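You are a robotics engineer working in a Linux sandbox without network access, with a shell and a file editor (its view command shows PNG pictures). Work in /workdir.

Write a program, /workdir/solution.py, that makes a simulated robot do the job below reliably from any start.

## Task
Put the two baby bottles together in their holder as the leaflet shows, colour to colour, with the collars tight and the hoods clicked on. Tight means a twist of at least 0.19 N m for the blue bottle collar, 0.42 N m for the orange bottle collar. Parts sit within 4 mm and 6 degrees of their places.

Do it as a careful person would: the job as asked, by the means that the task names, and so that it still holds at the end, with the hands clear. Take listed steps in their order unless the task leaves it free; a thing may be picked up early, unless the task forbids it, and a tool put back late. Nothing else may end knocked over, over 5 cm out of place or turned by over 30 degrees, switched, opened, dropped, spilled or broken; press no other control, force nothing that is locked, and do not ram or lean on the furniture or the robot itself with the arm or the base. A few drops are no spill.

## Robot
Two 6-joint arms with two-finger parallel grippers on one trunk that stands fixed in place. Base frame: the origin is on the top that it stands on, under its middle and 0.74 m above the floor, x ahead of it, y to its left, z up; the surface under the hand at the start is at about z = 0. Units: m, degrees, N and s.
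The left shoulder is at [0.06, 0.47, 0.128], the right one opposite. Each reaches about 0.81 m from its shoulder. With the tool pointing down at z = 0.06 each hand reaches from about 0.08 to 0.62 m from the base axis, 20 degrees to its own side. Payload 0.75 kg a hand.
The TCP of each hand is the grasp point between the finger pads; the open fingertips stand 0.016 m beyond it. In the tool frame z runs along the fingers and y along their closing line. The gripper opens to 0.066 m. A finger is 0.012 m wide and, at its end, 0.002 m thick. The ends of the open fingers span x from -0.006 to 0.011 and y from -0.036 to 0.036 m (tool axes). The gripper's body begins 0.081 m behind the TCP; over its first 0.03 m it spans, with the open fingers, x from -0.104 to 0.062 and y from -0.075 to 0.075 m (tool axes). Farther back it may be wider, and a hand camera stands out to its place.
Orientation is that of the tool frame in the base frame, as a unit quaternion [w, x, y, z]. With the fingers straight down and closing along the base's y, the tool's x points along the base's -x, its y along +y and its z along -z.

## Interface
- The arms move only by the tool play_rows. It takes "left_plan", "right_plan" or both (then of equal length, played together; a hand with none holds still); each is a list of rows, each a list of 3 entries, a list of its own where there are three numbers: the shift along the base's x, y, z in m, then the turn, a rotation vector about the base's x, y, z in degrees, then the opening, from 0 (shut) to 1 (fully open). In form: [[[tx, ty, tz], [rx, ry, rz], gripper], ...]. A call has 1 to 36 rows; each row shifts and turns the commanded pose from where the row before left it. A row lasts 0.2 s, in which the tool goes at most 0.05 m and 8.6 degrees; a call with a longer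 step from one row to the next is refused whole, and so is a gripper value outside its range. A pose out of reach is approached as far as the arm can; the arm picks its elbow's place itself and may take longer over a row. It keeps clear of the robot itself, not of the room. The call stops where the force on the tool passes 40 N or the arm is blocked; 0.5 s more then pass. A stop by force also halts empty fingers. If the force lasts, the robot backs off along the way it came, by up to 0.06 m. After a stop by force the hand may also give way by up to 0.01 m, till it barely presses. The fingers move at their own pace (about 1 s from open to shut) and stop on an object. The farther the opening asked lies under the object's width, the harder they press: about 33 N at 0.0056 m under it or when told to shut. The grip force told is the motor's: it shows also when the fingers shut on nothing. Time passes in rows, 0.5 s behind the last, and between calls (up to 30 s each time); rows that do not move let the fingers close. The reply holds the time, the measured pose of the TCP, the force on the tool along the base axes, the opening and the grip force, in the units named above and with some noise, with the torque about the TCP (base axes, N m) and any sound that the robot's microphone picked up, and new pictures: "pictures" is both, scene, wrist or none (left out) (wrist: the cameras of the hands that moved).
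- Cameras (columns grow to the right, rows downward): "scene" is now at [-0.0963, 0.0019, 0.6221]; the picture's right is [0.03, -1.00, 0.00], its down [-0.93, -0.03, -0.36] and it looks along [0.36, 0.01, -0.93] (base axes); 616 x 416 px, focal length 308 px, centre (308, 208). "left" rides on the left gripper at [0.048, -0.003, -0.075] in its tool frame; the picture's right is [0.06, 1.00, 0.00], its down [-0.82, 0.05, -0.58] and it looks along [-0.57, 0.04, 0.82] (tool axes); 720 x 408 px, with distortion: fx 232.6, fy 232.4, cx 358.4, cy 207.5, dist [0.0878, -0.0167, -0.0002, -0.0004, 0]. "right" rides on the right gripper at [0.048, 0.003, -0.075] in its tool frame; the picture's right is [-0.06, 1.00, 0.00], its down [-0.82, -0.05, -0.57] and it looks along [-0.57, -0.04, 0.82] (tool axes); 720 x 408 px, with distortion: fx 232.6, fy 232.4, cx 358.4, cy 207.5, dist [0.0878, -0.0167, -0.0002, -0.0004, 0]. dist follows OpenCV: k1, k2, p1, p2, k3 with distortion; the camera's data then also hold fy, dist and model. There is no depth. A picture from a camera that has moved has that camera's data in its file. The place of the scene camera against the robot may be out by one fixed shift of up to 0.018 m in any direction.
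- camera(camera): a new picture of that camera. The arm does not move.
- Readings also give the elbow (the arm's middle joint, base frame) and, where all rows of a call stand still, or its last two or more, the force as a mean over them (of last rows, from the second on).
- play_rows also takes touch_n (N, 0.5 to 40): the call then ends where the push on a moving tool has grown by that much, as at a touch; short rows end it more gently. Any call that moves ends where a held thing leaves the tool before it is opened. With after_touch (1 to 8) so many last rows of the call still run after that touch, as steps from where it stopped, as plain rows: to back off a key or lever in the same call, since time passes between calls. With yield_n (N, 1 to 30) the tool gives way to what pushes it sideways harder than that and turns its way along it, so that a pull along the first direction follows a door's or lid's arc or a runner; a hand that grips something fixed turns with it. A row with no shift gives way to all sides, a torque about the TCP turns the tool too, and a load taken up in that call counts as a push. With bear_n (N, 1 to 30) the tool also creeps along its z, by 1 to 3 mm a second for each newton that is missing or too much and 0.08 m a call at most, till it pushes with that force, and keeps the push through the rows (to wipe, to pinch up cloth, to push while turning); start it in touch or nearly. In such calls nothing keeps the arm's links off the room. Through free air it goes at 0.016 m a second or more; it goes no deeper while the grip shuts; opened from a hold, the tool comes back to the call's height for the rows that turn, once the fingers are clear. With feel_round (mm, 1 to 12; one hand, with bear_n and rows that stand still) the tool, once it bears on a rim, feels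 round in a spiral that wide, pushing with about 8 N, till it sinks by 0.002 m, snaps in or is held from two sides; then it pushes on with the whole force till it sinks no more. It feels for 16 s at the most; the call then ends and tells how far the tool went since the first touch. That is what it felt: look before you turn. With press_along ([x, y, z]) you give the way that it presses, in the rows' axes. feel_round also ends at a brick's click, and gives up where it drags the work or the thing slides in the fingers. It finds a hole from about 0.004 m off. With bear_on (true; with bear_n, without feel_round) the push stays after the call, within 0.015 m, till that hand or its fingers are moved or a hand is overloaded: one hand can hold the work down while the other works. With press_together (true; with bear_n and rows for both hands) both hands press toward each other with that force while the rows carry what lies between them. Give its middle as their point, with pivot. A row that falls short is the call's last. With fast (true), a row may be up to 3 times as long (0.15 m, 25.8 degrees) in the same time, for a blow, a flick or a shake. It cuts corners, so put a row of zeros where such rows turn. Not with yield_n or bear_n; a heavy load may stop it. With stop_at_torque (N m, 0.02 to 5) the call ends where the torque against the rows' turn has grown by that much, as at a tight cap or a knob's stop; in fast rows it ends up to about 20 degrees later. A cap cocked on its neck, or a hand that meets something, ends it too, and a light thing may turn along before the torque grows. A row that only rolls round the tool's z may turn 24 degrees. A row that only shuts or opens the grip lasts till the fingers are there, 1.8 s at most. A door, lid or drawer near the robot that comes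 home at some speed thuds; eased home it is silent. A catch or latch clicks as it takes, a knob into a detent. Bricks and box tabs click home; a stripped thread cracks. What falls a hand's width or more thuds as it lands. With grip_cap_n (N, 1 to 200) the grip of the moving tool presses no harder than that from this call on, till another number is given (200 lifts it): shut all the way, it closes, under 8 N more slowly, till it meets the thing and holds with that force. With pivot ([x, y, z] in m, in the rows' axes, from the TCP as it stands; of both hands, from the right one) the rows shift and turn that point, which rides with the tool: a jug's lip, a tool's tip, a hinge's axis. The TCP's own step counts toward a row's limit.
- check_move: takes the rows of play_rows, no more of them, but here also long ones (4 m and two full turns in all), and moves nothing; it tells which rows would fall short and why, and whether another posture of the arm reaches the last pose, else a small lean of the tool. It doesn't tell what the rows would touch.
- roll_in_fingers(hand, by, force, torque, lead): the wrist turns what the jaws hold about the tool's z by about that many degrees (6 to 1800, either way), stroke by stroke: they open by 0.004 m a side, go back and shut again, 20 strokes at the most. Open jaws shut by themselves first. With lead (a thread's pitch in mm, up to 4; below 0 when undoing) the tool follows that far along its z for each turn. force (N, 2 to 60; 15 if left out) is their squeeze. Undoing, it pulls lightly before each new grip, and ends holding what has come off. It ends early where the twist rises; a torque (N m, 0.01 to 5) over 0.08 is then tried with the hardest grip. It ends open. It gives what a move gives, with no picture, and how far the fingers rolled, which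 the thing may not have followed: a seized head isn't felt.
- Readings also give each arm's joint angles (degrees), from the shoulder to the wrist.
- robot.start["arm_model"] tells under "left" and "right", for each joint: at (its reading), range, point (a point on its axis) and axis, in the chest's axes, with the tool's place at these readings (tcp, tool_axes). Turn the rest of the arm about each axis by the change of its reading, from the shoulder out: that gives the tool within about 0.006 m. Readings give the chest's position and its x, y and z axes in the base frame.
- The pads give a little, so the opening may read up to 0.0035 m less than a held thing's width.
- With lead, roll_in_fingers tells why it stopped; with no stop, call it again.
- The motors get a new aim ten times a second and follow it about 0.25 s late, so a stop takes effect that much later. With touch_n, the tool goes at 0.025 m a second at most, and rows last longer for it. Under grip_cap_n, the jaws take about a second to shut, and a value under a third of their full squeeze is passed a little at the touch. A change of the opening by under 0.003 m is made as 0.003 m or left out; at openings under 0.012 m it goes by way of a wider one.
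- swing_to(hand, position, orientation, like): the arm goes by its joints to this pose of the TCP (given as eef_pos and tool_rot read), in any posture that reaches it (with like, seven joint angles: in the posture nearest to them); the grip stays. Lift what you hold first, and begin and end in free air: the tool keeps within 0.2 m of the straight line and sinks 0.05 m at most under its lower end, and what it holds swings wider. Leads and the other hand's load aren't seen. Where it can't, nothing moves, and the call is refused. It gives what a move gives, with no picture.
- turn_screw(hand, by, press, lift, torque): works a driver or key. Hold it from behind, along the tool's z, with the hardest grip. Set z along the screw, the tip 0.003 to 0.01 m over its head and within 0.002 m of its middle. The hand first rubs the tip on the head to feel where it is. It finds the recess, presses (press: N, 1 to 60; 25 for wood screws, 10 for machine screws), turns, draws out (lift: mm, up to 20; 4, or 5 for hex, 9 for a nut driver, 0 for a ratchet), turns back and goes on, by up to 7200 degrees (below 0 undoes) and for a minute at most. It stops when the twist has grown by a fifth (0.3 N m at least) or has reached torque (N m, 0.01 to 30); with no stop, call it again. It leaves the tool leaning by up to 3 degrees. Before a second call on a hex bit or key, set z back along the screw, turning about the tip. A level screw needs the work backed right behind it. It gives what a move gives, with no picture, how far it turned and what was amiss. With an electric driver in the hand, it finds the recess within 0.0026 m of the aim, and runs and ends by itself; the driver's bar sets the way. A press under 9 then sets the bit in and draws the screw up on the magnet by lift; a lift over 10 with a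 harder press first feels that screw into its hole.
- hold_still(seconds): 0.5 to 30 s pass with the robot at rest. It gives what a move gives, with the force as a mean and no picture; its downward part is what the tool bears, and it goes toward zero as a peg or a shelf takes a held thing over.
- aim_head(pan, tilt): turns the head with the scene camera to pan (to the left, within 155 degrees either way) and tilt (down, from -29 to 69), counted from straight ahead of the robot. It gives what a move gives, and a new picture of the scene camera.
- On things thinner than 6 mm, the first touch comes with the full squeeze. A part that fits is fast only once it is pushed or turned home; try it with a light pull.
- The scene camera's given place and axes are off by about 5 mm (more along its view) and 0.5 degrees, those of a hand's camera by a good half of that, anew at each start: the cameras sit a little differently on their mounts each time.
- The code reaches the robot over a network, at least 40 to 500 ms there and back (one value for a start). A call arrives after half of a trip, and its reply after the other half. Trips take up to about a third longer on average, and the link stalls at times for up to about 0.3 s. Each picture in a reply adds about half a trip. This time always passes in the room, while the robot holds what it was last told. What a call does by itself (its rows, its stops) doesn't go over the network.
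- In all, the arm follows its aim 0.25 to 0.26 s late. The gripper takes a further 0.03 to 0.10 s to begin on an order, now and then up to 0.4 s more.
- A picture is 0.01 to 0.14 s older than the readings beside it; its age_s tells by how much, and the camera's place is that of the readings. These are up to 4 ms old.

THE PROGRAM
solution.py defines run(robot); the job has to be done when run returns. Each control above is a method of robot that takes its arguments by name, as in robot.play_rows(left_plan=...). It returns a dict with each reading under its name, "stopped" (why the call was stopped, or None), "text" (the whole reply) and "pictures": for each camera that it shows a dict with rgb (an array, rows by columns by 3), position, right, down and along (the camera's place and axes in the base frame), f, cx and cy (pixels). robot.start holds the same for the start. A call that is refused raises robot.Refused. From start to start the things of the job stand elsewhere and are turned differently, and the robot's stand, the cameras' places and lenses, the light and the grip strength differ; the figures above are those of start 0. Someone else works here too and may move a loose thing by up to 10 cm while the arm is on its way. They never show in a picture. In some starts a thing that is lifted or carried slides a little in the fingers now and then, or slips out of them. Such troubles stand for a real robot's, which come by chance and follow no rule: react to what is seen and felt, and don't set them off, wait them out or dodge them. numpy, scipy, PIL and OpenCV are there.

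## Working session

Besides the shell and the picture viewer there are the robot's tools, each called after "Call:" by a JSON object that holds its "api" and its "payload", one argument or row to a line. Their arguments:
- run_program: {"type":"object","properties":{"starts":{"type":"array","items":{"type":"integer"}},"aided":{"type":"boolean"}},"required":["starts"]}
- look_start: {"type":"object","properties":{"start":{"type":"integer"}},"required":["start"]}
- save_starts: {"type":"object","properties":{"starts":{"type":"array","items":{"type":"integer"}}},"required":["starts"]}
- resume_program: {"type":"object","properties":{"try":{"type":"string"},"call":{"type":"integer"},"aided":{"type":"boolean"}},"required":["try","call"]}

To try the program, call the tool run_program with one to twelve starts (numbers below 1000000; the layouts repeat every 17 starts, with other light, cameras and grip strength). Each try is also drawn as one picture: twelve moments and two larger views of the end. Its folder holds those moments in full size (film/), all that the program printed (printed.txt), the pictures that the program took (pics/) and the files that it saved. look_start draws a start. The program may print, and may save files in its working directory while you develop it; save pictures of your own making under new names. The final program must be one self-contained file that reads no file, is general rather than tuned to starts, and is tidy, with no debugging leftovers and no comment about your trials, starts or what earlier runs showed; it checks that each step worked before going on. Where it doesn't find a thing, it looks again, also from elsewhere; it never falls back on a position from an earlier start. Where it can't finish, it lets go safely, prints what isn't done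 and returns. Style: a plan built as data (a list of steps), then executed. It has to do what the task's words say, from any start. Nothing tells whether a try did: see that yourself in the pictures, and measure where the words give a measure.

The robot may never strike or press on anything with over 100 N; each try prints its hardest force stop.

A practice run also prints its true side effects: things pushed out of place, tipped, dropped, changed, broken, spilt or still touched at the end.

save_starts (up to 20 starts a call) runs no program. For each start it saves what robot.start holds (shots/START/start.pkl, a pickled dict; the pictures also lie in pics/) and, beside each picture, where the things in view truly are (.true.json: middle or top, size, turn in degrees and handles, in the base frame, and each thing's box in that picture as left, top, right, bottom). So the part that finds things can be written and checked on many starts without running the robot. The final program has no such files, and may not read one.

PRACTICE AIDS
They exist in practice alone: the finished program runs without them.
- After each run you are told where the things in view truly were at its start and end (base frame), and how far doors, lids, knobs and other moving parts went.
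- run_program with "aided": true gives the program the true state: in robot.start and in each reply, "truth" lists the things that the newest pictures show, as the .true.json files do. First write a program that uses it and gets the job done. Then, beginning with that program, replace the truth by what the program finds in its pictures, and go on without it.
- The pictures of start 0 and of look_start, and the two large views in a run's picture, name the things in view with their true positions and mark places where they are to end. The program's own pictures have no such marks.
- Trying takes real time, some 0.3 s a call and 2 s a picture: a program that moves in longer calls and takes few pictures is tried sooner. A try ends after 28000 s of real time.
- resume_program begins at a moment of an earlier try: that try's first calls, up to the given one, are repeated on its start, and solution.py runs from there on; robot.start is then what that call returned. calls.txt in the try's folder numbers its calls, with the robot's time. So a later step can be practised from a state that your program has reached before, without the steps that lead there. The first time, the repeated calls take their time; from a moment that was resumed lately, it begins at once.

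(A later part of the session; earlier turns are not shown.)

```bash
cd /workdir && cat src/h_job.py
```

```text
# ---------------------------------------------------------------- the job

PLAYS_IN_HAND = [(spread(0.3, 0.05, 0.3, 0.1, 0.4, 0.15), 0), (spread(4, 0.4, 6, 0.5, 1.5, 1), 0.07),
                 (spread(8, 1, 8, 2, 12, 4), 0.19)]
PLAYS_AT_REST = [(spread(0.3, 0.3, 0.2, 0.5, 0.5, 0.5), 0), (spread(3, 3, 2, 4, 4, 4), 0.12),
                 (spread(9, 9, 6, 15, 15, 15), 0.22)]
WOBBLING = spread(1, 1, 0.5, 1, 1, 0)
NUDGES = np.array([(0, 0), (0, 0), (1, 0), (-1, 0), (0, 1), (0, -1), (2, 0), (-2, 0)])
VANTAGES = [(0.14, 0.12, 55), (0.02, 0.2, 95), (0.16, 0.27, 130), (0.1, 0.3, 30), (0.2, 0.17, 175), (0.12, 0.42, 70),
            (0.2, 0.0, -20)]


class Job:
    """The steps of the plan and what they share."""

    def __init__(self, robot):
        shapes = {name: part.shape for name, part in PARTS.items()}
        self.room = Room(robot, {'holder': HOLDER_SHAPE, **shapes, 'mug': MUG_SHAPE})
        self.robot, self.arms, self.things = robot, self.room.arms, self.room.things
        self.done, self.failures, self.cocked = set(), Counter(), set()

    def attempt(self, step):
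        """Does a step, or frees the hands for another go; what has failed twice is then tried in another way."""
        try:
            getattr(self, step.action)(step.name)
        except (Trouble, self.robot.Refused) as trouble:
            print(f'Trying to {step.action} the {step.name}: {trouble}')
            self.failures[step] += 1
            for arm in self.arms if self.failures[step] > 1 else []:
                arm.shunned.append(arm.bound_for)
            self.recover()
        else:
            self.done.add(step)
            for arm in self.arms:
                arm.shunned.clear()

    # finding

    def overlook(self):
        """Takes the hands out of the way, looks at the whole table and clears up what is in doubt."""
        for arm in self.arms:
            self.room.park(arm)
        for thing, fit in self.room.look().items():
            if fit < 0.35 and thing.name != 'mug':
                thing.doubtful = True
        self.clear_up()

    def clear_up(self):
        for thing in self.things.values():
            if thing.known and thing.doubtful:
                self.examine(thing)

    def scan(self, ahead, inward, yaw):
        """Looks over the table with each hand in turn."""
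        for arm in self.arms:
            place = arm.shoulder + [ahead, -inward * arm.side, 0.1]
            self.room.go(arm, frame(place, pointing(-yaw * DEG * arm.side)))
            self.room.look(arm)
            if inward > 0.25:
                self.room.park(arm)

    def search(self, things):
        for vantage in VANTAGES:
            if all(thing.known for thing in things):
                break
            self.scan(*vantage)
            self.overlook()
        for thing in things:
            if not thing.known:
                self.room.refuted.clear()
                raise Trouble(f'the {thing.name} is nowhere to be seen')

    def survey(self, _):
        room = self.room
        room.find_leaflet(room.snap())
        self.overlook()
        for arm in self.arms:
            room.look(arm, also=arm.fingers)
        for vantage in VANTAGES[:3]:
            self.scan(*vantage)
        room.find_leaflet(room.snap())
        self.search([self.things[name] for name in ['holder', *PARTS]])
        blue, orange = self.things['blue teat'], self.things['orange teat']
        if blue.place()[1] < orange.place()[1]:
            blue.name, orange.name = orange.name, blue.name
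            self.things.update({teat.name: teat for teat in (blue, orange)})

    def see(self, arm, thing, moved=0.02):
        """Looks by a hand and insists that a thing, or something on it, is where it should be."""
        expected = thing.place()
        for least in (0.5, 0.4):
            fits = self.room.look(arm)
            if max(fits.get(part, 0) for part in self.room.stack(thing)) >= least:
                break
            thing.loosen(4 * WOBBLING if thing.parent else STANDING)
        else:
            thing.doubtful = True
            raise Trouble(f'the {thing.name} is not where it was')
        if norm(thing.place() - expected) > moved:
            raise Trouble(f'the {thing.name} has moved')

    def stance(self, place, point, ignore=()):
        """The hand and tool pose that most easily bring a point of the tool to a place."""
        poses = [grip_pose(place, yaw, pitch, point) for yaw in YAWS for pitch in PITCHES[:4]]
        gaps = {arm: self.room.clearance(arm, ignore) for arm in self.arms}
        for _, arm, pose in cheapest_first((strain(arm, gap, pose, 0.015 * Z), arm, pose)
                                           for arm, gap in gaps.items() for pose in poses):
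            if arm.clears_body(pose):
                self.room.park(self.room.other(arm))
                return arm, pose
        raise Trouble('no hand can get there')

    def examine(self, thing):
        """Looks closely at a thing that may lie otherwise than thought, and forgets it if it is not there."""
        room, middle = self.room, apply(thing.pose(), thing.shape.coloured.mean(0))
        try:
            arm, pose = self.stance(middle, IN_VIEW + 0.04 * Z * (len(room.stack(thing)) > 1))
            room.go(arm, pose)
        except Trouble:
            if not thing.parent:
                room.refuted.append((thing.shape, middle))
                self.lose(thing)
            raise
        picture, chain = room.snap(arm), [thing]
        if thing.parent:
            self.things['holder'].loosen(0.3 * STANDING)
            chain = [thing.parent, thing] if thing.parent.parent else chain
            for part in room.stack(chain[0]):
                self.seat(part)
            if thing.shape is RING_SHAPE:
                room.find_turn(picture, thing)
        elif thing.name in PARTS:
            room.find_lie(picture, thing)
        for body in chain:
            room.likeliest(picture, thing, body, [(body.base, *play) for play in PLAYS_AT_REST])
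        fit = room.look(arm, picture=picture).get(thing, 1 if thing.parent else 0)
        room.log('examined', thing.name, fit, [round(tilt(body.pose()) / DEG, 1) for body in chain])  # DEV
        room.park(arm)
        thing.doubtful = False
        if fit < (0.4 if thing.parent else 0.55):
            room.refuted += [(thing.shape, middle)] * (not thing.parent)
            self.lose(thing)
        self.undo([body for body in chain if body.parent and not self.sits(body, 1.5) and not self.fastened(body)])

    def lose(self, thing):
        """Forgets where a thing is, and all that was only laid on it."""
        lost = [part for part in self.room.stack(thing) if part is thing or not self.fastened(part)]
        for part in lost:
            part.parent, part.known, part.doubtful = None, False, True
        self.undo(lost)

    def undo(self, things):
        """Puts the steps that were done with these things back on the list."""
        undone = {step for step in self.done if self.things.get(step.name) in things}
        self.done -= undone
        if undone:
            raise Trouble(f'the {things[0].name} is not in its place')

    def lay_again(self, thing):
        """Has a part that will not go home taken off and laid on anew."""
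        self.cocked.add(thing)
        thing.doubtful = True
        self.undo([thing])

    def fastened(self, thing):
        return any(step.name == thing.name and step.action in ('screw', 'click') for step in self.done)

    def sits(self, thing, slack=1.0, fastened=False):
        """Whether a part was seen upright in its place, either laid on or fastened."""
        part, local = PARTS[thing.name], thing.local()
        miss = (local[:3, 3] - part.seat) / slack
        return (thing.parent is self.things[part.on] and thing not in self.cocked
                and norm(miss[:2]) < 3 * MM and tilt(local) < 4.5 * DEG * slack
                and -2 * MM < miss[2] < 2 * MM + (0 if fastened else part.rest / slack))

    def seat(self, thing, fastened=False):
        """Takes a part to be upright in its place."""
        part, local, ring = PARTS[thing.name], thing.local(), thing.shape is RING_SHAPE
        fastened = fastened or self.fastened(thing)
        play = 1.5 * MM * (ring or part.on == 'holder')
        place = part.seat + np.clip(local[:3, 3] - part.seat, [-play, -play, 0], [play, play, part.rest * (not fastened)])
        sigma = spread(0.5, 0.5, 0.4, 0.3, 0.3, ring) * (0.4 if fastened else 1)
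        thing.attach(thing.parent, frame(place, turn(heading(local[:, 0]) * Z)), sigma)

    def confirm(self, thing, fastened=False):
        """Insists that a part sits in its place, and from then on takes that for known."""
        self.room.log('confirm', thing.name, (thing.local()[:3, 3] - PARTS[thing.name].seat) / MM, tilt(thing.local()) / DEG)  # DEV
        if not self.sits(thing, fastened=fastened):
            thing.doubtful = True
            raise Trouble(f'the {thing.name} does not sit right')
        self.seat(thing, fastened)

    # choosing a way

    def column(self, thing):
        """A part with the bottle that it belongs on and all on that: what the fingers may come close to."""
        on = PARTS[thing.name].on
        return self.room.stack(thing) + ([] if on == 'holder' else self.room.stack(self.things[on]))

    def routes(self, thing, start, goals):
        """The ways for one hand to carry a part from a pose to a goal, as (strain, arm, grip, goal)."""
        part, routes = PARTS[thing.name], []
        for arm in self.arms:
            from_gap = self.room.clearance(arm, self.column(thing) if thing.parent and thing.parent.parent else [thing])
            gaps = [self.room.clearance(arm, ignore) for ignore in (self.room.stack(thing), self.column(thing))]
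            for grips in part.grips(fallen=tilt(start) > 40 * DEG):
                takes = cheapest_first((strain(arm, from_gap, start @ grip, way_back(start @ grip)), grip)
                                       for grip in grips)
                for goal in goals if takes else []:
                    gap, base, best = gaps[bool(goal.target)], goal.base(), takes[0][1]
                    give = min(strain(arm, gap, base @ laying @ best, (goal.clear + 0.012) * Z)
                               for laying in goal.layings(part.shape, best[:3, 1]))
                    detour = 3 * goal.tip + 20 * goal.tip * (goal.tip > part.tipping)
                    routes += [(take + give + detour, arm, grip, goal) for take, grip in takes]
        return cheapest_first(routes)

    def free_spots(self, thing):
        """Places for a thing on the table between the arms, the roomiest first."""
        tree = cKDTree(np.concatenate([FIXED] + self.room.clouds([thing]))[:, :2])
        places = np.mgrid[0:0.37:0.02, -0.3:0.31:0.02].reshape(2, -1).T
        room, spots = tree.query(places)[0] - thing.shape.radius, []
        for i in np.argsort(0.08 * abs(places[:, 1]) - np.minimum(room, 0.05)):
            if room[i] > 0.008 and all(norm(places[i] - spot) > 0.07 for spot in spots):
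                spots.append(places[i])
        return spots[:4]

    def offers(self, thing, seat):
        """Yields ways to bring a part to its seat, or else to the table for a better grip; the best first."""
        part, start, spots = PARTS[thing.name], thing.pose(), self.free_spots(thing)
        if tilt(start) > 40 * DEG:
            tips = {0, part.tipping / 2, part.tipping, *[lie for lie in part.shape.lies if lie < tilt(start) + 0.3]}
            yield from self.routes(thing, start, [Goal(None, spot, tip) for spot in spots for tip in tips])
            return
        routes = self.routes(thing, start, [seat])
        yield from (route for route in routes if route[0] < 3)
        for spot in spots:
            for onward in self.routes(thing, resting(part.shape, spot, turn(90 * DEG * Z)), [seat])[:1]:
                routes += [(cost + onward[0] + 2, *rest) for cost, *rest in self.routes(thing, start, [Goal(None, spot)])]
        yield from cheapest_first(routes)

    def choose(self, thing, seat):
        """The hand and the grip to take a part with, and the goal to take it to."""
        blocked = set()
        for cost, arm, grip, goal in self.offers(thing, seat):
            if (arm, grip.tobytes()) not in blocked:
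                self.room.log('offer', thing.name, cost, arm.hand, 'pitch', (np.pi - tilt(grip)) / DEG, 'goal', None if goal.target else goal.place, goal.tip / DEG)  # DEV
                if arm.clears_body(thing.pose() @ grip):
                    return arm, grip, goal
                blocked.add((arm, grip.tobytes()))
        raise Trouble(f'no hand can take the {thing.name}')

    # taking and putting

    def reach_round(self, arm, thing, grip, back):
        """Brings the open fingers round a thing, looking on the way."""
        self.room.go(arm, shifted(thing.pose() @ grip, back))
        self.see(arm, thing)
        arm.settle(shifted(thing.pose() @ grip, 0.85 * back), 2 * MM, PAD)
        arm.glide(shifted(thing.pose() @ grip, 4 * MM * unit(back)))
        self.see(arm, thing, moved=6 * MM)
        arm.settle(thing.pose() @ grip, MM, PAD)

    def close(self, arm, thing, width):
        arm.set_opening(0, PARTS[thing.name].squeeze)
        self.room.log('closed', thing.name, arm.opening)  # DEV
        if abs(arm.opening - width) > min(5 * MM, 0.7 * width):
            thing.doubtful = True
            raise Trouble(f'the fingers missed the {thing.name}')

    def take(self, arm, thing, grip):
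        pad = grip @ frame(PAD)
        arm.width = HANDLE_WIDTH if abs(pad[0, 3]) > 0.03 else PARTS[thing.name].width
        arm.open()
        self.reach_round(arm, thing, grip, way_back(thing.pose() @ grip))
        self.close(arm, thing, arm.width)
        held = inv(arm.pose()) @ thing.pose() @ pad
        arm.grasp.attach(arm, frame(held[:3, 3] * [1, 0, 1], turn(turn_vector(held[:3, :3]) * Y)),
                         spread(1, 0.3, 0.7, 0.5, 0.7, 2))
        thing.attach(arm.grasp, inv(pad), np.zeros(6))
        arm.held = thing
        self.cocked.discard(thing)
        arm.glide(shifted(arm.pose(), 0.04 * Z))
        for either in self.arms:
            either.heard = ''

    def check_hold(self, arm, target=None):
        """Looks how the part lies in the fingers, and where its target is."""
        thing, part, picture = arm.held, PARTS[arm.held.name], self.room.snap(arm)
        if part.squeeze < 20:
            share = np.clip((arm.opening + 0.5 * MM) / (part.width + 2.5 * MM), 0.85, 1)
            thing.shape = part.shape.squashed(thing.base[1, :3], share)
        self.room.likeliest(picture, thing, arm.grasp, [(arm.grasp.base, *play) for play in PLAYS_IN_HAND])
        fits = self.room.look(arm, picture=picture)
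        if fits.get(thing, 0) < 0.4:
            raise Trouble(f'the {thing.name} does not show in the fingers')
        if target and max([fits[body] for body in self.room.stack(target) if body in fits], default=1) < 0.5:
< truncated lines 297-358 >
...udge)
            if self.lower(arm, goal, laying, nudge):
                break
        else:
            thing.doubtful = True
            raise Trouble(f'the {thing.name} does not go in')
        self.let_go(arm)
        if goal.tip:
            rights_itself = goal.tip <= PARTS[thing.name].tipping
            thing.attach(None, resting(thing.shape, goal.place) if rights_itself else laying, STANDING)
            thing.doubtful = True
        else:
            thing.attach(goal.target, laying, spread(1, 1, 2, 2, 2, 3) if goal.target else STANDING)
            self.see(arm, thing)
        self.withdraw(arm)

    def let_go(self, arm):
        if arm.held:
            arm.held.shape, arm.held = PARTS[arm.held.name].shape, None
        arm.open()

    def fit(self, name):
        """Takes a part and lays it in its place."""
        thing, part = self.things[name], PARTS[name]
        seat = Goal(self.things[part.on], part.seat + part.rest * Z, 0, part.entry - part.rest, part.clear - part.rest)
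        for _ in range(7):
            self.overlook()
            self.search([thing, seat.target])
            if self.sits(thing):
                return self.confirm(thing)
            arm, grip, goal = self.choose(thing, seat)
            self.take(arm, thing, grip)
            self.put(arm, goal)
            if goal is seat:
                return self.confirm(thing)
        raise Trouble(f'the {name} cannot be brought to its place')

    # turning

    def sweep(self, arm, collar, pitch, other_joints=None):
        """The longest free turn of a hand on a collar, clockwise, as (strain, first yaw, angle)."""
        gap = self.room.clearance(arm, self.column(collar), other_joints)
        ahead = heading(collar.place() - arm.shoulder)
        yaws = ahead + np.radians(np.arange(50, -51, -5) if pitch else np.arange(155, -156, -10))
        costs = [strain(arm, gap, self.on_collar(collar, yaw, pitch), 0.025 * Z) for yaw in yaws]
        limit = min(costs) + 3
        runs = [list(run) for free, run in itertools.groupby(zip(costs, yaws), lambda pair: pair[0] < limit) if free]
        run = np.array(max(runs, key=len, default=[(np.inf, 0)]))
        return run[:, 0].mean() + 4 * pitch ** 2, run[0, 1], run[0, 1] - run[-1, 1]

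    def turner(self, collar):
        """The best hand to turn a collar alone, as (arm, pitch, first yaw, angle)."""
        offers = [(arm, pitch, *self.sweep(arm, collar, pitch)) for arm in self.arms for pitch in PITCHES[:4]]
        arm, pitch, _, first, angle = min(offers, key=lambda offer: offer[2] + 10 / (offer[4] + 0.01))
        self.room.log('turner', arm.hand, pitch / DEG, first / DEG, angle / DEG)  # DEV
        if angle < 25 * DEG:
            raise Trouble(f'no hand has room to turn the {collar.name}')
        return arm, pitch, first, angle

    def on_collar(self, collar, yaw, pitch):
        part = PARTS[collar.name]
        height = part.waist + (part.grip - part.waist) * np.cos(pitch) + MM + 3 * MM * np.sin(pitch)
        return grip_pose(collar.place() + height * Z, yaw, pitch, PAD * [0.5, 1, 1])

    def grasp_collar(self, arm, collar, yaw, pitch):
        """Takes hold of a collar. Gives the tool's pose as a function of the angle screwed clockwise."""
        def over(yaw, height=8 * MM):
            return shifted(self.on_collar(collar, yaw, pitch), height * Z)

        if norm(apply(arm.pose(), PAD) - collar.place()) > 0.03:
            self.room.go(arm, over(yaw, 0.035))
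            self.see(arm, collar.parent)
        else:
            ahead = heading(collar.place() - arm.shoulder)
            now = ahead + wrap(heading(arm.pose()[:, 1]) - np.pi / 2 - ahead)
            arm.follow([arm.reach(over(angle)) for angle in np.linspace(now, yaw, int(abs(yaw - now) / (7 * DEG)) + 2)])
        arm.settle(over(yaw), 2 * MM, PAD)
        self.inspect(arm, collar)
        arm.settle(over(yaw, 0), 0.8 * MM, PAD)
        self.close(arm, collar, PARTS[collar.name].width)
        start = arm.pose()
        middle = apply(start, apply(inv(start), collar.place() + 0.008 * Z) * [1, 0, 1])
        return lambda angle: shifted(pivoted(middle, -angle * Z) @ start, -angle * THREAD * Z)

    def inspect(self, arm, collar):
        """Looks how far down a collar is, and how the handles under it are turned."""
        if not self.fastened(collar):
            collar.loosen(spread(0.2, 0.2, 1.5, 1, 1, 0))
        collar.parent.loosen(WOBBLING)
        self.things['holder'].loosen(0.3 * STANDING)
        if self.things['handle ring'].parent is collar.parent:
            self.room.find_turn(self.room.snap(arm), self.things['handle ring'])
        self.see(arm, collar)

    def spin(self, arm, tool, angle, press):
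        """Turns a grasped collar while pressing on it, and lets go."""
        angles = [0, 0, *np.linspace(0, angle, int(abs(angle) / (6 * DEG)) + 3), angle, angle]
        arm.bear([tool(a) for a in angles], [press / 3, press / 1.5] + [press] * (len(angles) - 4) + [press / 2, 0])
        self.let_go(arm)

    def screw(self, name):
        """Runs a collar down its thread; pressing on it keeps the bottle from turning along."""
        collar = self.things[name]
        self.overlook()
        arm, pitch, first, angle = self.turner(collar)
        whole = max(collar.local()[2, 3] - PARTS[name].seat[2], 0) / THREAD + 60 * DEG
        strokes = int(whole / angle) + 1
        for _ in range(strokes):
            tool = self.grasp_collar(arm, collar, first - (angle - whole / strokes) / 2, pitch)
            self.spin(arm, tool, whole / strokes, 15)
            collar.base = shifted(collar.base, -(whole - 60 * DEG) / strokes * THREAD * Z)
        arm.glide(shifted(arm.pose(), 0.012 * Z))
        self.inspect(arm, collar)
        self.withdraw(arm)
        if collar.local()[2, 3] > PARTS[name].seat[2] + 0.8 * PARTS[name].rest:
            self.lay_again(collar)
        self.confirm(collar, fastened=True)

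    def handles_off(self):
        """The angle between the handles and the holder."""
        ring, holder = [heading(self.things[name].pose()[:, 0]) for name in ('handle ring', 'holder')]
        return wrap(ring - holder, np.pi)

    def align(self, name):
        """Turns the bottle by its collar till the handles lie along the holder."""
        collar = next(thing for thing in self.room.stack(self.things[name].parent) if PARTS[thing.name].twist)
        for _ in range(5):
            self.room.log('handles', self.handles_off() / DEG)  # DEV
            if abs(self.handles_off()) < 2 * DEG:
                return
            self.overlook()
            arm, pitch, first, angle = self.turner(collar)
            by = np.clip(self.handles_off(), -angle, angle)
            tool = self.grasp_collar(arm, collar, first - (angle - by) / 2, pitch)
            self.spin(arm, tool, np.clip(self.handles_off(), by - 3 * DEG, by + 3 * DEG), 2)
            arm.glide(shifted(arm.pose(), 0.012 * Z))
            self.inspect(arm, collar)
            self.withdraw(arm)
        raise Trouble('the handles do not line up')

    def steadier(self, collar):
        """One hand's grip on the bottle's side and its way back, with the other hand's pitch and turn on the collar."""
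        bottle, offers = collar.parent, []
        for arm in self.arms:
            gap = self.room.clearance(arm, [bottle])
            for yaw, pitch in itertools.product(np.radians(np.arange(-180, 180, 10)), np.radians([65, 75])):
                grip = grip_pose(0.054 * Z, yaw, pitch)
                pose = bottle.pose() @ grip
                back = 0.02 * Z - 0.045 * unit(pose[:3, 2] * [1, 1, 0])
                cost = strain(arm, gap, pose, back)
                for lean in np.radians([0, 10, 20, 28, 35, 42, 50]) if cost < np.inf else []:
                    more, first, angle = self.sweep(self.room.other(arm), collar, lean, arm.inverse(pose))
                    if angle > 12 * DEG:
                        offers.append((cost + more + 1 / angle, arm, grip, back, lean, first, angle))
        for offer in cheapest_first(offers):
            self.room.log('steadier', offer[0], offer[1].hand, heading(offer[2][:, 2]) / DEG, 180 - tilt(offer[2]) / DEG, np.degrees(offer[4:]))  # DEV
            if offer[1].clears_body(bottle.pose() @ offer[2]):
                return offer[1:]
        return None

    def twist(self, arm, tool, angle, enough, press):
        """Turns a grasped collar bit by bit till the twist is enough or grows no more. Gives the twist reached."""
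        felt, done = [0.0] * 8, 0.0
        arm.bear([tool(0)] * 3, [press / 3, press / 1.5, press])
        while done < angle and np.mean(felt[-3:]) < enough:
            if min(felt[-8:]) > enough - 0.2 and sum(felt[-4:]) < sum(felt[-8:-4]):
                break
            done += (5 if felt[-1] < enough - 0.2 else 2.5 if felt[-1] < enough else 0.3) * DEG
            arm.bear([tool(done)], press)
            felt.append(arm.twist)
            self.room.twist_log(arm, done)  # DEV
        arm.bear([tool(done - felt[-1] / STIFFNESS[5] * share) for share in (0.4, 0.8, 0.8)], [press, press / 2, 0])
        self.let_go(arm)
        return np.convolve(felt, np.ones(3) / 3).max()

    def tighten(self, name):
        """Tightens a collar while the other hand holds the bottle or, where it cannot, while pressing hard."""
        collar, needed = self.things[name], PARTS[name].twist
        self.overlook()
        if help_offered := self.steadier(collar):
            helper, grip, back, pitch, first, angle = help_offered
            arm, by, press = self.room.other(helper), min(angle, 40 * DEG), 4
            self.reach_round(helper, collar.parent, grip, back)
            self.close(helper, collar.parent, PARTS[collar.parent.name].width)
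        else:
            arm, pitch, first, angle = self.turner(collar)
            by, press = min(angle, 60 * DEG), 32
        for _ in range(round(120 * DEG / by)):
            tool = self.grasp_collar(arm, collar, first - (angle - by) / 2, pitch)
            felt = self.twist(arm, tool, by, needed + 0.25, press)
            if felt > needed + 0.15:
                break
        self.withdraw(arm)
        self.withdraw(self.room.other(arm))
        self.inspect(arm, collar)
        self.confirm(collar, fastened=True)
        if felt < needed + 0.07:
            raise Trouble(f'the {name} took only {felt:.2f} N m')

    # pressing

    def snapped(self):
        """Whether a snap was heard since the last part was lifted."""
        return any(sound in arm.heard for arm in self.arms for sound in ('snap', 'click'))

    def press(self, hood):
        """Presses on top of a hood with the fingertips, harder and harder till it snaps on."""
        arm, pose = self.stance(apply(hood.pose(), hood.shape.points[:, 2].max() * Z), FINGERTIP, self.column(hood))
        grip = shifted(pose, -hood.place())
        self.room.go(arm, shifted(pose, 0.015 * Z))
        self.see(arm, hood)
        arm.set_opening(0.014)
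        touch = shifted(grip, hood.place())
        arm.settle(shifted(touch, 2 * MM * Z), 1.5 * MM, FINGERTIP)
        for force in range(4, 35, 3):
            arm.bear([shifted(touch, np.clip((arm.pose() - touch)[2, 3], -4 * MM, 0) * Z)], force)
            self.room.log('press', force, arm.reply[arm.hand + '_force'], (arm.pose() - touch)[:3, 3] / MM, arm.heard)  # DEV
            if self.snapped() or arm.push > 33 or norm((arm.pose() - touch)[:2, 3]) > 8 * MM:
                break
        arm.bear([touch] * 2, [force / 2, 0])
        arm.glide(shifted(touch, 0.015 * Z))
        self.let_go(arm)

    def click(self, name):
        hood = self.things[name]
        self.clear_up()
        if not self.snapped():
            self.press(hood)
        if not self.snapped():
            self.lay_again(hood)
        hood.attach(hood.parent, frame(PARTS[name].seat), 0.2 * WOBBLING)

    # ending

    def withdraw(self, arm):
        """Backs a hand out of whatever it is at; an empty one opens first."""
        if not arm.held:
            self.let_go(arm)
        tool = arm.pose()
        if tool[2, 3] < 0.18:
            sideways = tool[2, 2] > -0.5 and not arm.held
            back = 0.02 * Z - 0.05 * unit(tool[:3, 2] * [1, 1, 0]) if sideways else min(0.055, 0.19 - tool[2, 3]) * Z
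            share = next((share for share in (1, 0.6, 0.3) if arm.inverse(shifted(tool, share * back)) is not None), 0)
            arm.glide(shifted(tool, share * back))
        if not arm.held:
            arm.width = WIDEST
            arm.open()

    def set_down(self, arm, spot):
        """Feels for the table with a part that lies in the fingers in an unknown way, and lets go there."""
        thing = arm.held
        pose = frame([*spot, 0], pointing(heading(spot - arm.shoulder[:2])))
        self.room.go(arm, shifted(pose, 0.12 * Z))
        for height in np.arange(0.11, 0.021, -0.008):
            arm.glide(shifted(pose, height * Z), step=3 * MM, free=False)
            if arm.pose()[2, 3] > height + 3 * MM:
                break
        self.let_go(arm)
        self.lose(thing)
        arm.glide(shifted(pose, 0.16 * Z))

    def recover(self):
        """Frees the hands for another go at a step."""
        reply, troubles = self.robot.hold_still(seconds=3), (Trouble, self.robot.Refused)
        for arm in self.arms:
            arm.note(reply)
            if arm.slipped():
                self.dropped(arm)
        for arm in sorted(self.arms, key=lambda arm: -arm.pose()[2, 3]):
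            with suppress(*troubles):
                self.withdraw(arm)
        for arm, blindly in itertools.product(self.arms, (False, True)):
            for spot in self.free_spots(arm.held)[:2] if arm.held else []:
                with suppress(*troubles):
                    if arm.held and blindly:
                        self.set_down(arm, spot)
                    elif arm.held:
                        self.put(arm, Goal(None, spot))
                if arm.slipped():
                    return self.recover()

    def dropped(self, arm):
        """Notes that the held part has left the fingers; over its seat it may have fallen into place."""
        thing, part = arm.held, PARTS[arm.held.name]
        target, thing.shape, arm.held = self.things[part.on], part.shape, None
        if target.known and norm((thing.place() - apply(target.pose(), part.seat))[:2]) < 0.025:
            thing.attach(target, frame(part.seat + part.rest * Z), WOBBLING)
            thing.doubtful = True
        else:
            self.lose(thing)

    def review(self, _):
        """Looks the finished bottles over."""
        for name in ('blue hood', 'orange hood', 'handle ring'):
            thing = self.things[name]
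            thing.parent.loosen(WOBBLING)
            self.examine(thing)
            if not (self.sits(thing, 1.3, fastened=True) and self.sits(thing.parent, 1.3)):
                raise Trouble(f'the {name} does not sit right')
        self.align('handle ring')
        self.overlook()
```

```bash
cd /workdir && sed -n 294,362p src/h_job.py; cat src/i_plan.py; cat src/g_parts.py
```

```text
        if fits.get(thing, 0) < 0.4:
            raise Trouble(f'the {thing.name} does not show in the fingers')
        if target and max([fits[body] for body in self.room.stack(target) if body in fits], default=1) < 0.5:
            self.see(arm, target)

    def tool_for(self, arm, goal, laying, height, nudge=(0, 0)):
        """The tool's pose that has the held part so high over a laying, nudged along the tool's x and y."""
        tool = goal.base() @ laying @ inv(arm.held.pose()) @ arm.pose()
        return shifted(tool, [*tool[:2, :2] @ nudge, height])

    def hover(self, arm, goal):
        """Brings the held part over its goal, after a look at it from beside that. Gives its laying there."""
        thing, room = arm.held, self.room
        for aside in [0.04] * bool(goal.target) + [0] * 3:
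            gap = room.clearance(arm, self.column(thing) if goal.target else room.stack(thing))
            layings = goal.layings(thing.shape, (inv(thing.pose()) @ arm.pose())[:3, 1])
            offers = cheapest_first((strain(arm, gap, self.tool_for(arm, goal, laying, MM), goal.clear * Z, 0.59), laying)
                                    for laying in layings)
            laying = next((laying for _, laying in offers if arm.clears_body(self.tool_for(arm, goal, laying, 0))), None)
            if laying is None:
                raise Trouble(f'the {thing.name} cannot be put down in this grip')
            pose = self.tool_for(arm, goal, laying, goal.clear + 0.012, (aside, 0))
            if aside and strain(arm, room.clearance(arm), pose, MM * Z) == np.inf:
                continue
            room.go(arm, pose)
            if goal.target:
                goal.target.loosen(WOBBLING if goal.target.parent else 0.3 * STANDING)
            self.check_hold(arm, None if aside else goal.target)
            if norm((self.tool_for(arm, goal, laying, 0) - arm.pose())[:2, 3]) < 0.012:
                return laying
        raise Trouble(f'the {thing.name} does not come over its place')

    def lower(self, arm, goal, laying, nudge):
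        """Lowers the held part from just over its goal till it meets something. Tells whether it is home."""
        def left():
            return (arm.pose() - self.tool_for(arm, goal, laying, 0))[2, 3]

        for height in np.linspace(goal.entry, -2 * MM, int(goal.entry / (7 * MM)) + 2)[1:]:
            if not arm.blocked:
                arm.glide(self.tool_for(arm, goal, laying, height, nudge), step=2 * MM, free=False)
            self.room.log('lower', height / MM, 'left', left() / MM, 'off', (arm.pose() - self.tool_for(arm, goal, laying, 0))[:2, 3] / MM, arm.push)  # DEV
            if left() > height + 4.5 * MM:
                break
        arm.glide(shifted(arm.pose(), 0.3 * MM * Z), free=False)
        home = max(2 * MM, goal.entry / 3) if goal.target else np.inf
        if left() > home:
            self.check_hold(arm)
        return left() < home

    def put(self, arm, goal):
        """Lays the held part down at a goal and lets go."""
        thing, laying = arm.held, self.hover(arm, goal)

        def settle(height, within, nudge=(0, 0)):
            tool = self.tool_for(arm, goal, laying, height, nudge)
            if steps_between(arm.pose(), tool, np.inf, 20 * DEG) > 1:
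                raise Trouble(f'the {thing.name} has turned in the fingers')
            arm.settle(tool, within, apply(inv(arm.pose()), thing.place()))

        if goal.clear > goal.entry:
            settle(goal.clear + 5 * MM, 2 * MM)
        for nudge in NUDGES * max(1.5 * MM, goal.entry / 7):
            settle(goal.entry + 5 * MM, 2 * MM)
            self.check_hold(arm)
            settle(goal.entry + 2.5 * MM, 0.6 * MM if goal.target else 3 * MM, nudge)
            if self.lower(arm, goal, laying, nudge):
                break
        else:
            thing.doubtful = True
# ---------------------------------------------------------------- the plan

Step = namedtuple('Step', 'number action name')
PLAN = [Step(number, *step) for number, step in enumerate([
    ('survey', 'table'),
    ('fit', 'blue bottle'),
    ('fit', 'orange bottle'),
    ('fit', 'handle ring'),
    ('fit', 'blue teat'),
    ('fit', 'orange teat'),
    ('fit', 'blue collar'),
    ('screw', 'blue collar'),
    ('fit', 'orange collar'),
    ('screw', 'orange collar'),
    ('align', 'handle ring'),
    ('tighten', 'blue collar'),
    ('tighten', 'orange collar'),
    ('align', 'handle ring'),
    ('fit', 'blue hood'),
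    ('click', 'blue hood'),
    ('fit', 'orange hood'),
    ('click', 'orange hood'),
    ('review', 'work'),
])]
TRIES = {'survey': 3, 'fit': 8, 'screw': 4, 'align': 3, 'tighten': 3, 'click': 3, 'review': 2}
NEEDED_TO_GO_ON = ('survey', 'fit', 'screw')


def run(robot):
    job = Job(robot)
    dev_start(job)  # DEV
    while steps := [step for step in PLAN if step not in job.done and job.failures[step] < TRIES[step.action]]:
        step = steps[0]
        dev_step(job, step)  # DEV
        job.attempt(step)
        if job.failures[step] == TRIES[step.action] and step.action in NEEDED_TO_GO_ON:
            break
    for arm in job.arms:
        with suppress(Trouble, robot.Refused):
            job.room.park(arm)
    left = [f'{step.action} the {step.name}' for step in PLAN if step not in job.done]
    print('Not done: ' + ', '.join(left) if left else 'Both bottles are put together.')
# ---------------------------------------------------------------- parts and grips

PAD = np.array([3, 0, 8]) * MM
FINGERTIP = np.array([3.5, 0, 16]) * MM
IN_VIEW = np.array([-65, 0, 85]) * MM
YAWS = np.radians(np.arange(-180, 180, 15))
PITCHES = np.radians([0, 10, 20, 30, -10, -20])
THREAD = 4 * MM / (2 * np.pi)


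def grip_pose(place, yaw, pitch, point=PAD):
    """The tool's pose with one of its points at a place."""
    return frame(place, pointing(yaw, pitch)) @ frame(-point)


@dataclass
class Part:
    """How a part is held and where it goes."""
    shape: Shape
    on: str             # the thing that it sits on
    seat: np.ndarray    # its final place on that
    rest: float         # how high over its seat it lies when only laid on
    entry: float        # how high over its seat it begins to go on
    clear: float        # how high over its seat it is free to move sideways
    grip: float         # the height on it where the fingers take it from above
    waist: float        # the height on it where they take it from the side
    width: float        # the opening of the fingers on it
    tipping: float      # a tilt from which it falls back upright
    squeeze: float
    twist: float        # the twist that makes it tight, in N m

    def grips(self, fallen):
        """Tool poses in the part's frame, in sets that are alike by the part's symmetry."""
        ring = self.shape is RING_SHAPE
        for pitch in np.radians([*range(40, 170, 8), *range(-40, -170, -8)]) if fallen else PITCHES:
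            height = self.waist + (self.grip - self.waist) * np.cos(pitch) + PAD[0] * abs(np.sin(pitch))
            if not (ring and fallen):
                yield [grip_pose(height * Z, yaw, pitch) for yaw in ((0, np.pi) if ring else YAWS)]
            elif abs(pitch) > 60 * DEG:
                yield [grip_pose(HANDLE_GRIP * [side, 1, 1], yaw * DEG, pitch) for side in (1, -1) for yaw in (90, -90)]


def make_part(shape, on, seat, sizes, tipping, squeeze=200, twist=0.0):
    return Part(shape, on, np.array(seat) * MM, *np.array(sizes) * MM, tipping * DEG, squeeze, twist)


def bottle_parts(name, colour, socket, twist):
    bottle = f'{name} bottle'
    return {
        bottle: make_part(bottle_shape(colour), 'holder', (socket, 0, 6), (0, 24, 24, 84, 70, 53), 0),
        f'{name} teat': make_part(TEAT_SHAPE, bottle, (0, 0, 110), (0, 5, 5, 18, 15, 26), 20, squeeze=6),
        f'{name} collar': make_part(collar_shape(colour), bottle, (0, 0, 104), (8, 15.5, 47.5, 11.5, 5, 49), 56,
                                    twist=twist),
        f'{name} hood': make_part(hood_shape(colour), bottle, (0, 0, 115), (1.3, 7, 37, 14, 14, 47), 28, squeeze=12),
    }


PARTS = {**bottle_parts('blue', BLUE, 60, 0.19), **bottle_parts('orange', ORANGE, -60, 0.42),
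         'handle ring': make_part(RING_SHAPE, 'orange bottle', (0, 0, 98), (0, 17, 61, 3, 3, 51), 0)}
HANDLE_GRIP, HANDLE_WIDTH = np.array([53.5, 0, -22]) * MM, 6 * MM


@dataclass
class Goal:
    """Where a part is to be put: on a target, or else on the table, there perhaps tipped."""
    target: Body
    place: np.ndarray
    tip: float = 0.0
    entry: float = 0.0
    clear: float = 0.02

    def base(self):
        return self.target.pose() if self.target else frame()

    def layings(self, shape, closing):
        """The poses that the part may have there, given the fingers' closing line in the part's frame."""
        if self.target:
            return [frame(self.place, turn(yaw * Z)) for yaw in ((0, np.pi) if shape is RING_SHAPE else YAWS)]
        tipped = [resting(shape, (0, 0), turn(tip * closing)) for tip in {self.tip, -self.tip}]
        return [frame([*self.place, 0], turn(yaw * Z)) @ pose for yaw in YAWS for pose in tipped]


def way_back(pose):
    """The shift that takes a hand away from a grip."""
    return 0.06 * unit(Z - pose[:3, 2])


def strain(arm, gap, pose, back, farthest=0.583):
    """How awkward a tool pose is together with one some way back; infinite where either is impossible."""
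    lean, askew = np.pi - tilt(pose), abs(pose[2, 1])
    if lean > 82 * DEG or askew > 0.2:
        return np.inf
    total = 1.5 * lean ** 2 + 30 * askew ** 2
    total += 2 * sum(steps_between(pose, other, 0.08, 25 * DEG) < 1 for other in arm.shunned)
    for tool in (pose, shifted(pose, back)):
        joints = arm.inverse(tool, farthest)
        room = -1 if joints is None or abs(joints[4]) < 16 * DEG or abs(joints[5]) > 163 * DEG else gap(joints)
        if room < 0:
            return np.inf
        stretch = norm(apply(tool, -HAND * Z) - arm.shoulder)
        total += ramp(stretch, 0.55, 0.583) + 4 * ramp(room, 0.02, 0) ** 2 + joints[3] ** 2 + 0.05 * joints[5] ** 2
    return total


def cheapest_first(offers):
    """Sorts tuples that begin with a strain, and leaves out the impossible ones."""
    return sorted((offer for offer in offers if offer[0] < np.inf), key=lambda offer: offer[0])
```

```bash
cd /workdir && cat src/e_arm.py
```

```text
# ---------------------------------------------------------------- arms

LOWEST = np.radians([-172, -100, 15, -120, -102, -172])
HIGHEST = np.radians([172, 68, 170, 120, 123, 172])
STIFFNESS = np.array([43, 265, 227, 10, 37, 10.0])
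SAG = np.radians([0, 0.15, 0.15, 0, 0, 0])
SLACK = np.radians([0.15, 0.12, 0.12, 0.25, 0.25, 0.25])
UPPER_ARM, FOREARM, HAND = np.array([0.05955, 0, 0.3]), 0.3, 0.1997
WIDEST = 0.066


def pointing(yaw, pitch=0.0):
    """Tool axes with the fingers leaning from straight down toward a heading."""
    return turn(yaw * Z) @ turn(-pitch * Y) @ np.diag([-1.0, 1, -1])


def steps_between(start, end, length, angle):
    return max(norm((end - start)[:3, 3]) / length, norm(turn_vector(end[:3, :3] @ start[:3, :3].T)) / angle)


def camera_pose(data):
    left, _, right = np.linalg.svd(np.array([data['right'], data['down'], data['along']], float).T)
    return frame(data['position'], left @ right)


def beads(start, end, radius, count):
    """Spheres (x, y, z, radius) along a line."""
    return np.c_[np.linspace(start, end, count), np.full(count, radius)]


def hand_spheres(opening):
    half = opening / 2 / MM
    finger = [(3, 1, 9, 7), (3, 5, -5, 11), (1, 11, -24, 17), (0, 18, -48, 23), (0, 22, -75, 25)]
    rest = [(0, -48, -97, 30), (0, 0, -97, 30), (0, 48, -97, 30), (51, 0, -86, 14), (-82, 0, -112, 32),
            (-48, 0, -122, 30), (0, 0, -140, 42), (0, 0, -175, 40)]
    return np.array([(x, side * (half + y), z, r) for side in (1, -1) for x, y, z, r in finger] + rest) * MM


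class Arm:
    """One arm with its hand and camera. Joint angles are true ones unless called read or aim."""

    def __init__(self, robot, belief, hand):
        self.robot, self.belief, self.hand = robot, belief, hand
        self.side = 1 if hand == 'left' else -1
        self.shoulder = np.array([0.06, 0.47 * self.side, 0.128])
        self.offset = belief.add(np.radians([1.2, 0.8, 0.8, 2.5, 2.5, 2.5]))
        self.flex = belief.add(np.radians([0, 0.1, 0.1, 0, 0.5, 0]))
        self.slack = belief.add(SLACK)
        self.camera, self.grasp = Body(belief, hand), Body(belief, 'grasp')
        self.fingers = [Body(belief, 'finger', finger_shape(side)) for side in (1, -1)]
        self.read, self.held, self.width, self.heard = None, None, WIDEST, ''
        self.grip, self.drift, self.blocked = 1.0, np.zeros((2, 6)), False
        self.bound_for, self.shunned = frame(), []
        self.note(robot.start)
        self.aim, self.aim_sure = self.read - SAG * self.weight(self.read), False
        mount = inv(self.forward(self.read)[0]) @ camera_pose(robot.start['pictures'][hand])
        self.camera.attach(self, mount, spread(2.5, 2, 2.5, 0.25, 0.25, 0.25))

    def forward(self, joints):
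        """The tool's pose, and a point on and the direction of each joint's axis."""
        sign = -self.side
        waist = turn(sign * joints[0] * Z)
        elbow = self.shoulder + waist @ turn(joints[1] * Y) @ UPPER_ARM
        forearm = waist @ turn((joints[1] + joints[2] - np.pi / 2) * Y) @ turn(sign * joints[3] * X)
        wrist = elbow + FOREARM * forearm[:, 0]
        tool = forearm @ turn((joints[4] + np.pi / 2) * Y) @ turn(sign * joints[5] * Z)
        points = np.array([self.shoulder, self.shoulder, elbow, wrist, wrist, wrist])
        axes = np.array([sign * Z, waist[:, 1], waist[:, 1], sign * forearm[:, 0], forearm[:, 1], sign * tool[:, 2]])
        return frame(wrist + HAND * tool[:, 2], tool), points, axes

    def inverse(self, pose, stretch=0.595, way=0):
        """Joint angles for a tool pose, with the wrist bent that way or else the easier way; None if out of reach."""
        sign, wrist = -self.side, apply(pose, -HAND * Z) - self.shoulder
        if not 0.1 < norm(wrist) < stretch:
            return None
        upper, crook = norm(UPPER_ARM), np.arctan2(UPPER_ARM[0], UPPER_ARM[2])
        bend = np.arccos((wrist @ wrist - upper ** 2 - FOREARM ** 2) / (2 * upper * FOREARM))
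        lean = np.arctan2(norm(wrist[:2]), wrist[2]) - np.arctan2(FOREARM * np.sin(bend), upper + FOREARM * np.cos(bend))
        rest = (turn(heading(wrist) * Z) @ turn((lean + bend - np.pi / 2) * Y)).T @ pose[:3, :3]
        way = way or (-1 if rest[2, 2] > 0 else 1)
        joints = np.array([sign * heading(wrist), lean - crook, bend + crook,
                           sign * np.arctan2(way * rest[1, 2], -way * rest[2, 2]),
                           way * np.arccos(np.clip(rest[0, 2], -1, 1)),
                           sign * np.arctan2(way * rest[0, 1], -way * rest[0, 0])])
        return joints if (joints > LOWEST).all() and (joints < HIGHEST).all() else None

    def reach(self, pose, any_posture=False):
        joints = self.inverse(pose, way=0 if any_posture else np.sign(self.read[4]))
        if joints is None:
            raise Trouble(f'the {self.hand} hand cannot reach there')
        return joints

    def weight(self, joints):
        """The torque of the arm's own weight on each joint."""
        tool, points, axes = self.forward(joints)
        shoulder, elbow, wrist = points[1:4]
        masses = [(1, 0.8, 0.3 * shoulder + 0.7 * elbow), (2, 0.73, 0.37 * elbow + 0.63 * wrist),
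                  (5, 0.72, apply(tool, [-0.017, 0, -0.1]))]
        return sum((np.arange(6) <= last) * np.cross(axes, centre - points)[:, 2] * -9.81 * mass
                   for last, mass, centre in masses)

    def errors(self, joints):
        mean = self.belief.mean
        return mean[self.offset] + mean[self.slack] + mean[self.flex] * self.weight(joints)

    def joints(self):
        mean = self.belief.mean
        return self.read + mean[self.offset] + mean[self.slack] + mean[self.flex] * self.load

    def pose(self):
        return self.forward(self.joints())[0]

    def twists(self):
        _, points, axes = self.forward(self.joints())
        twists = np.zeros((6, len(self.belief.mean)))
        twists[:, self.offset] = twists[:, self.slack] = np.c_[np.cross(points, axes), axes].T
        twists[:, self.flex] = twists[:, self.offset] * self.load
        return twists

    def spheres(self, joints):
        tool, points, _ = self.forward(joints)
        hand = hand_spheres(WIDEST)
        return np.r_[np.c_[apply(tool, hand[:, :3]), hand[:, 3]], beads(points[3], points[2], 0.042, 8),
                     beads(points[2], (points[1] + points[2]) / 2, 0.045, 4)]

    def note(self, reply):
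        """Takes over the readings; the tool's pose refines the rounded joint angles."""
        read = np.radians(np.delete(reply[self.hand + '_joint angles'], 2))
        tool, points, axes = self.forward(read)
        rotation = Rotation.from_quat(np.roll(reply[self.hand + '_tool_rot'], -1)).as_matrix()
        rates = np.r_[9 * np.cross(axes, tool[:3, 3] - points).T, axes.T, np.eye(6)]
        misses = np.r_[9 * (reply[self.hand + '_eef_pos'] - tool[:3, 3]), turn_vector(rotation @ tool[:3, :3].T), [0] * 6]
        read += np.linalg.lstsq(rates, misses, rcond=None)[0]
        if self.read is not None:
            keep = np.exp(-np.sqrt(abs(read - self.read) / (20 * DEG)))
            self.belief.fade(self.slack, keep, SLACK * np.sqrt(1 - keep ** 2))
        self.read, self.load = read, self.weight(read)
        self.opening = reply[self.hand + '_opening']
        self.twist, self.push = reply[self.hand + '_ft_torque'][2], reply[self.hand + '_force'][2]
        self.heard += ''.join(line for line in reply.get('text', '').splitlines() if line.startswith('heard'))
        for finger, side in zip(self.fingers, (1, -1)):
            finger.attach(self, frame(side * self.opening / 2 * Y), spread(0.2, 0.1, 0.2, 0.1, 0.1, 0.1))

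    def swing(self, aim):
        """Goes by the joints, which also tells the robot the aim outright."""
        pose = self.forward(aim)[0]
        reply = self.robot.swing_to(hand=self.hand, position=pose[:3, 3].tolist(),
                                    orientation=np.roll(Rotation.from_matrix(pose[:3, :3]).as_quat(), 1).tolist(),
                                    like=np.insert(np.degrees(aim), 2, 0).tolist())
        self.aim, self.aim_sure = aim, True
        self.check(reply)

    def check(self, reply):
        self.note(reply)
        short = any('out of reach' in key for key in reply)
        if reply['stopped'] or short:
            self.aim, self.aim_sure = self.read - short * SAG * self.load, False
            raise Trouble(reply['stopped'] or f'the {self.hand} hand fell short')

    def rows(self, aims):
        poses = [self.forward(aim)[0] for aim in [self.aim, *aims]]
        return {self.hand + '_plan': [
            [(b[:3, 3] - a[:3, 3]).tolist(), np.degrees(turn_vector(b[:3, :3] @ a[:3, :3].T)).round(7).tolist(), self.grip]
            for a, b in zip(poses, poses[1:])]}

    def send(self, aims, rest=1, **options):
        """Plays rows through the aims, then rows at rest."""
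        if not self.aim_sure:
            with suppress(self.robot.Refused):
                self.swing(self.aim)
        stops = [self.aim]
        for aim in aims:
            count = int(steps_between(self.forward(stops[-1])[0], self.forward(aim)[0], 0.045, 8.2 * DEG)) + 1
            stops.extend(np.linspace(stops[-1], aim, count + 1)[1:])
        stops += stops[-1:] * rest
        for first in range(1, len(stops), 36):
            batch = stops[first:first + 36]
            reply = self.robot.play_rows(**self.rows(batch), **options)
            self.aim = batch[-1]
            self.check(reply)

    def clears_body(self, pose):
        """Asks the robot whether a tool pose, with some room round it, is clear of its own body."""
        shifts = [(0, 0, 40), (0, 0, -3), (4, 0, -3), (0, 4, -3), (-4, 0, -3), (0, -4, -3)]
        targets = [self.inverse(shifted(pose, np.array(shift) * MM)) for shift in shifts]
        if any(joints is None for joints in targets):
            return False
        aims = [self.aim_for(joints - self.errors(joints), np.zeros(6)) for joints in targets]
        way = list(np.linspace(self.aim, aims[0], 5)[1:-1])
        return 'body' not in self.robot.check_move(**self.rows(way + aims))['text']

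    def aim_for(self, read, way):
        """The aim that brings soft, rubbing joints to these readings, each coming from one side."""
        load = self.weight(read)
        friction = np.radians([0.1, 0.15 + 0.085 * abs(load[1]), 0.25, 0.14, 0.2, 0.1])
        return read - SAG * load + way * friction - self.drift[0] * (1 + way) / 2 - self.drift[1] * (1 - way) / 2

    def follow(self, path, free=True):
        """Goes through close joint positions. In free air it eases off at the end and learns from the miss."""
        read, way, aims = self.read, np.zeros(6), []
        for joints in path:
            wanted = joints - self.errors(joints)
            moves = abs(wanted - read) > 0.04 * DEG
            read, way = np.where(moves, wanted, read), np.where(moves, np.sign(wanted - read), way)
            aims.append(self.aim_for(read, way))
        self.send(aims + aims[-1:] * 2 + [self.aim_for(read, 0.3 * way)] * free)
        self.blocked = self.push > 10 and (self.forward(self.read)[0] - self.forward(read)[0])[2, 3] > 2 * MM
        if free and not self.blocked:
            self.drift += 0.3 * np.clip(self.read - read, -0.4 * DEG, 0.4 * DEG) * [way > 0, way < 0]

    def travel(self, corners):
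        """Goes along straight lines in joint space, swinging past a straight wrist."""
        path, straight = [], False
        for start, end in zip(corners, corners[1:]):
            poses = [self.forward(joints)[0] for joints in np.linspace(start, end, 7)]
            count = int(6 * max(steps_between(a, b, 22 * MM, 5 * DEG) for a, b in zip(poses, poses[1:]))) + 3
            for share in (1 - np.cos(np.linspace(0, np.pi, count))) / 2:
                joints = start + share * (end - start)
                if abs(joints[4]) < 12 * DEG:
                    straight = True
                elif straight:
                    if path:
                        self.follow(path)
                    self.swing(self.aim_for(joints - self.errors(joints), np.zeros(6)))
                    path, straight = [joints], False
                else:
                    path.append(joints)
        self.follow(path)

    def glide(self, goal, step=8 * MM, free=True):
        """Moves the tool in a straight line."""
        start = self.pose()
        shift, spin = goal[:3, 3] - start[:3, 3], turn_vector(goal[:3, :3] @ start[:3, :3].T)
        count = int(steps_between(start, goal, step, 4 * DEG)) + 1
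        self.follow([self.reach(frame(start[:3, 3] + share * shift, turn(share * spin) @ start[:3, :3]))
                     for share in np.arange(1, count + 1) / count], free)

    def settle(self, goal, within, point=(0, 0, 0)):
        """Brings a point of the tool to its place; the wrist makes up the last small miss."""
        for attempt in range(7):
            joints = self.joints()
            tool, points, axes = self.forward(joints)
            miss = apply(goal, point) - apply(tool, point)
            if abs(miss[2]) > max(within, 1.2 * MM) or norm(miss[:2]) > within + 2 * MM \
                    or norm(turn_vector(goal[:3, :3] @ tool[:3, :3].T)) > 1.2 * DEG:
                self.glide(goal)
            elif norm(miss[:2]) > within:
                rates = np.cross(axes, apply(tool, point) - points)[3:5].T
                joints[3:5] += np.linalg.lstsq(rates * [[1], [1], [0.3]], miss * [1, 1, 0.3], rcond=None)[0]
                self.follow([joints])
            else:
                return
            if attempt and self.blocked:
                return

    def bear(self, poses, force):
        """Goes through tool poses while pushing down with about that force."""
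        aims = []
        for pose, push in zip(poses, np.broadcast_to(force, len(poses))):
            joints = self.reach(pose)
            _, points, axes = self.forward(joints)
            give = np.cross(axes, pose[:3, 3] - points)[:, 2] * -push / STIFFNESS
            aims.append(self.aim_for(joints - self.errors(joints), np.zeros(6)) + give)
        self.send(aims, rest=2)

    def set_opening(self, opening, force=200):
        self.grip = opening / WIDEST
        self.send([], rest=3, grip_cap_n=force)

    def slipped(self):
        return self.held and self.opening < min(self.width / 3, 5 * MM)

    def open(self):
        """Opens the fingers, but not far for a thin thing."""
        opening = min(WIDEST, 4 * self.width)
        if self.grip != opening / WIDEST or self.opening < opening - 3 * MM:
            self.set_opening(opening)
```

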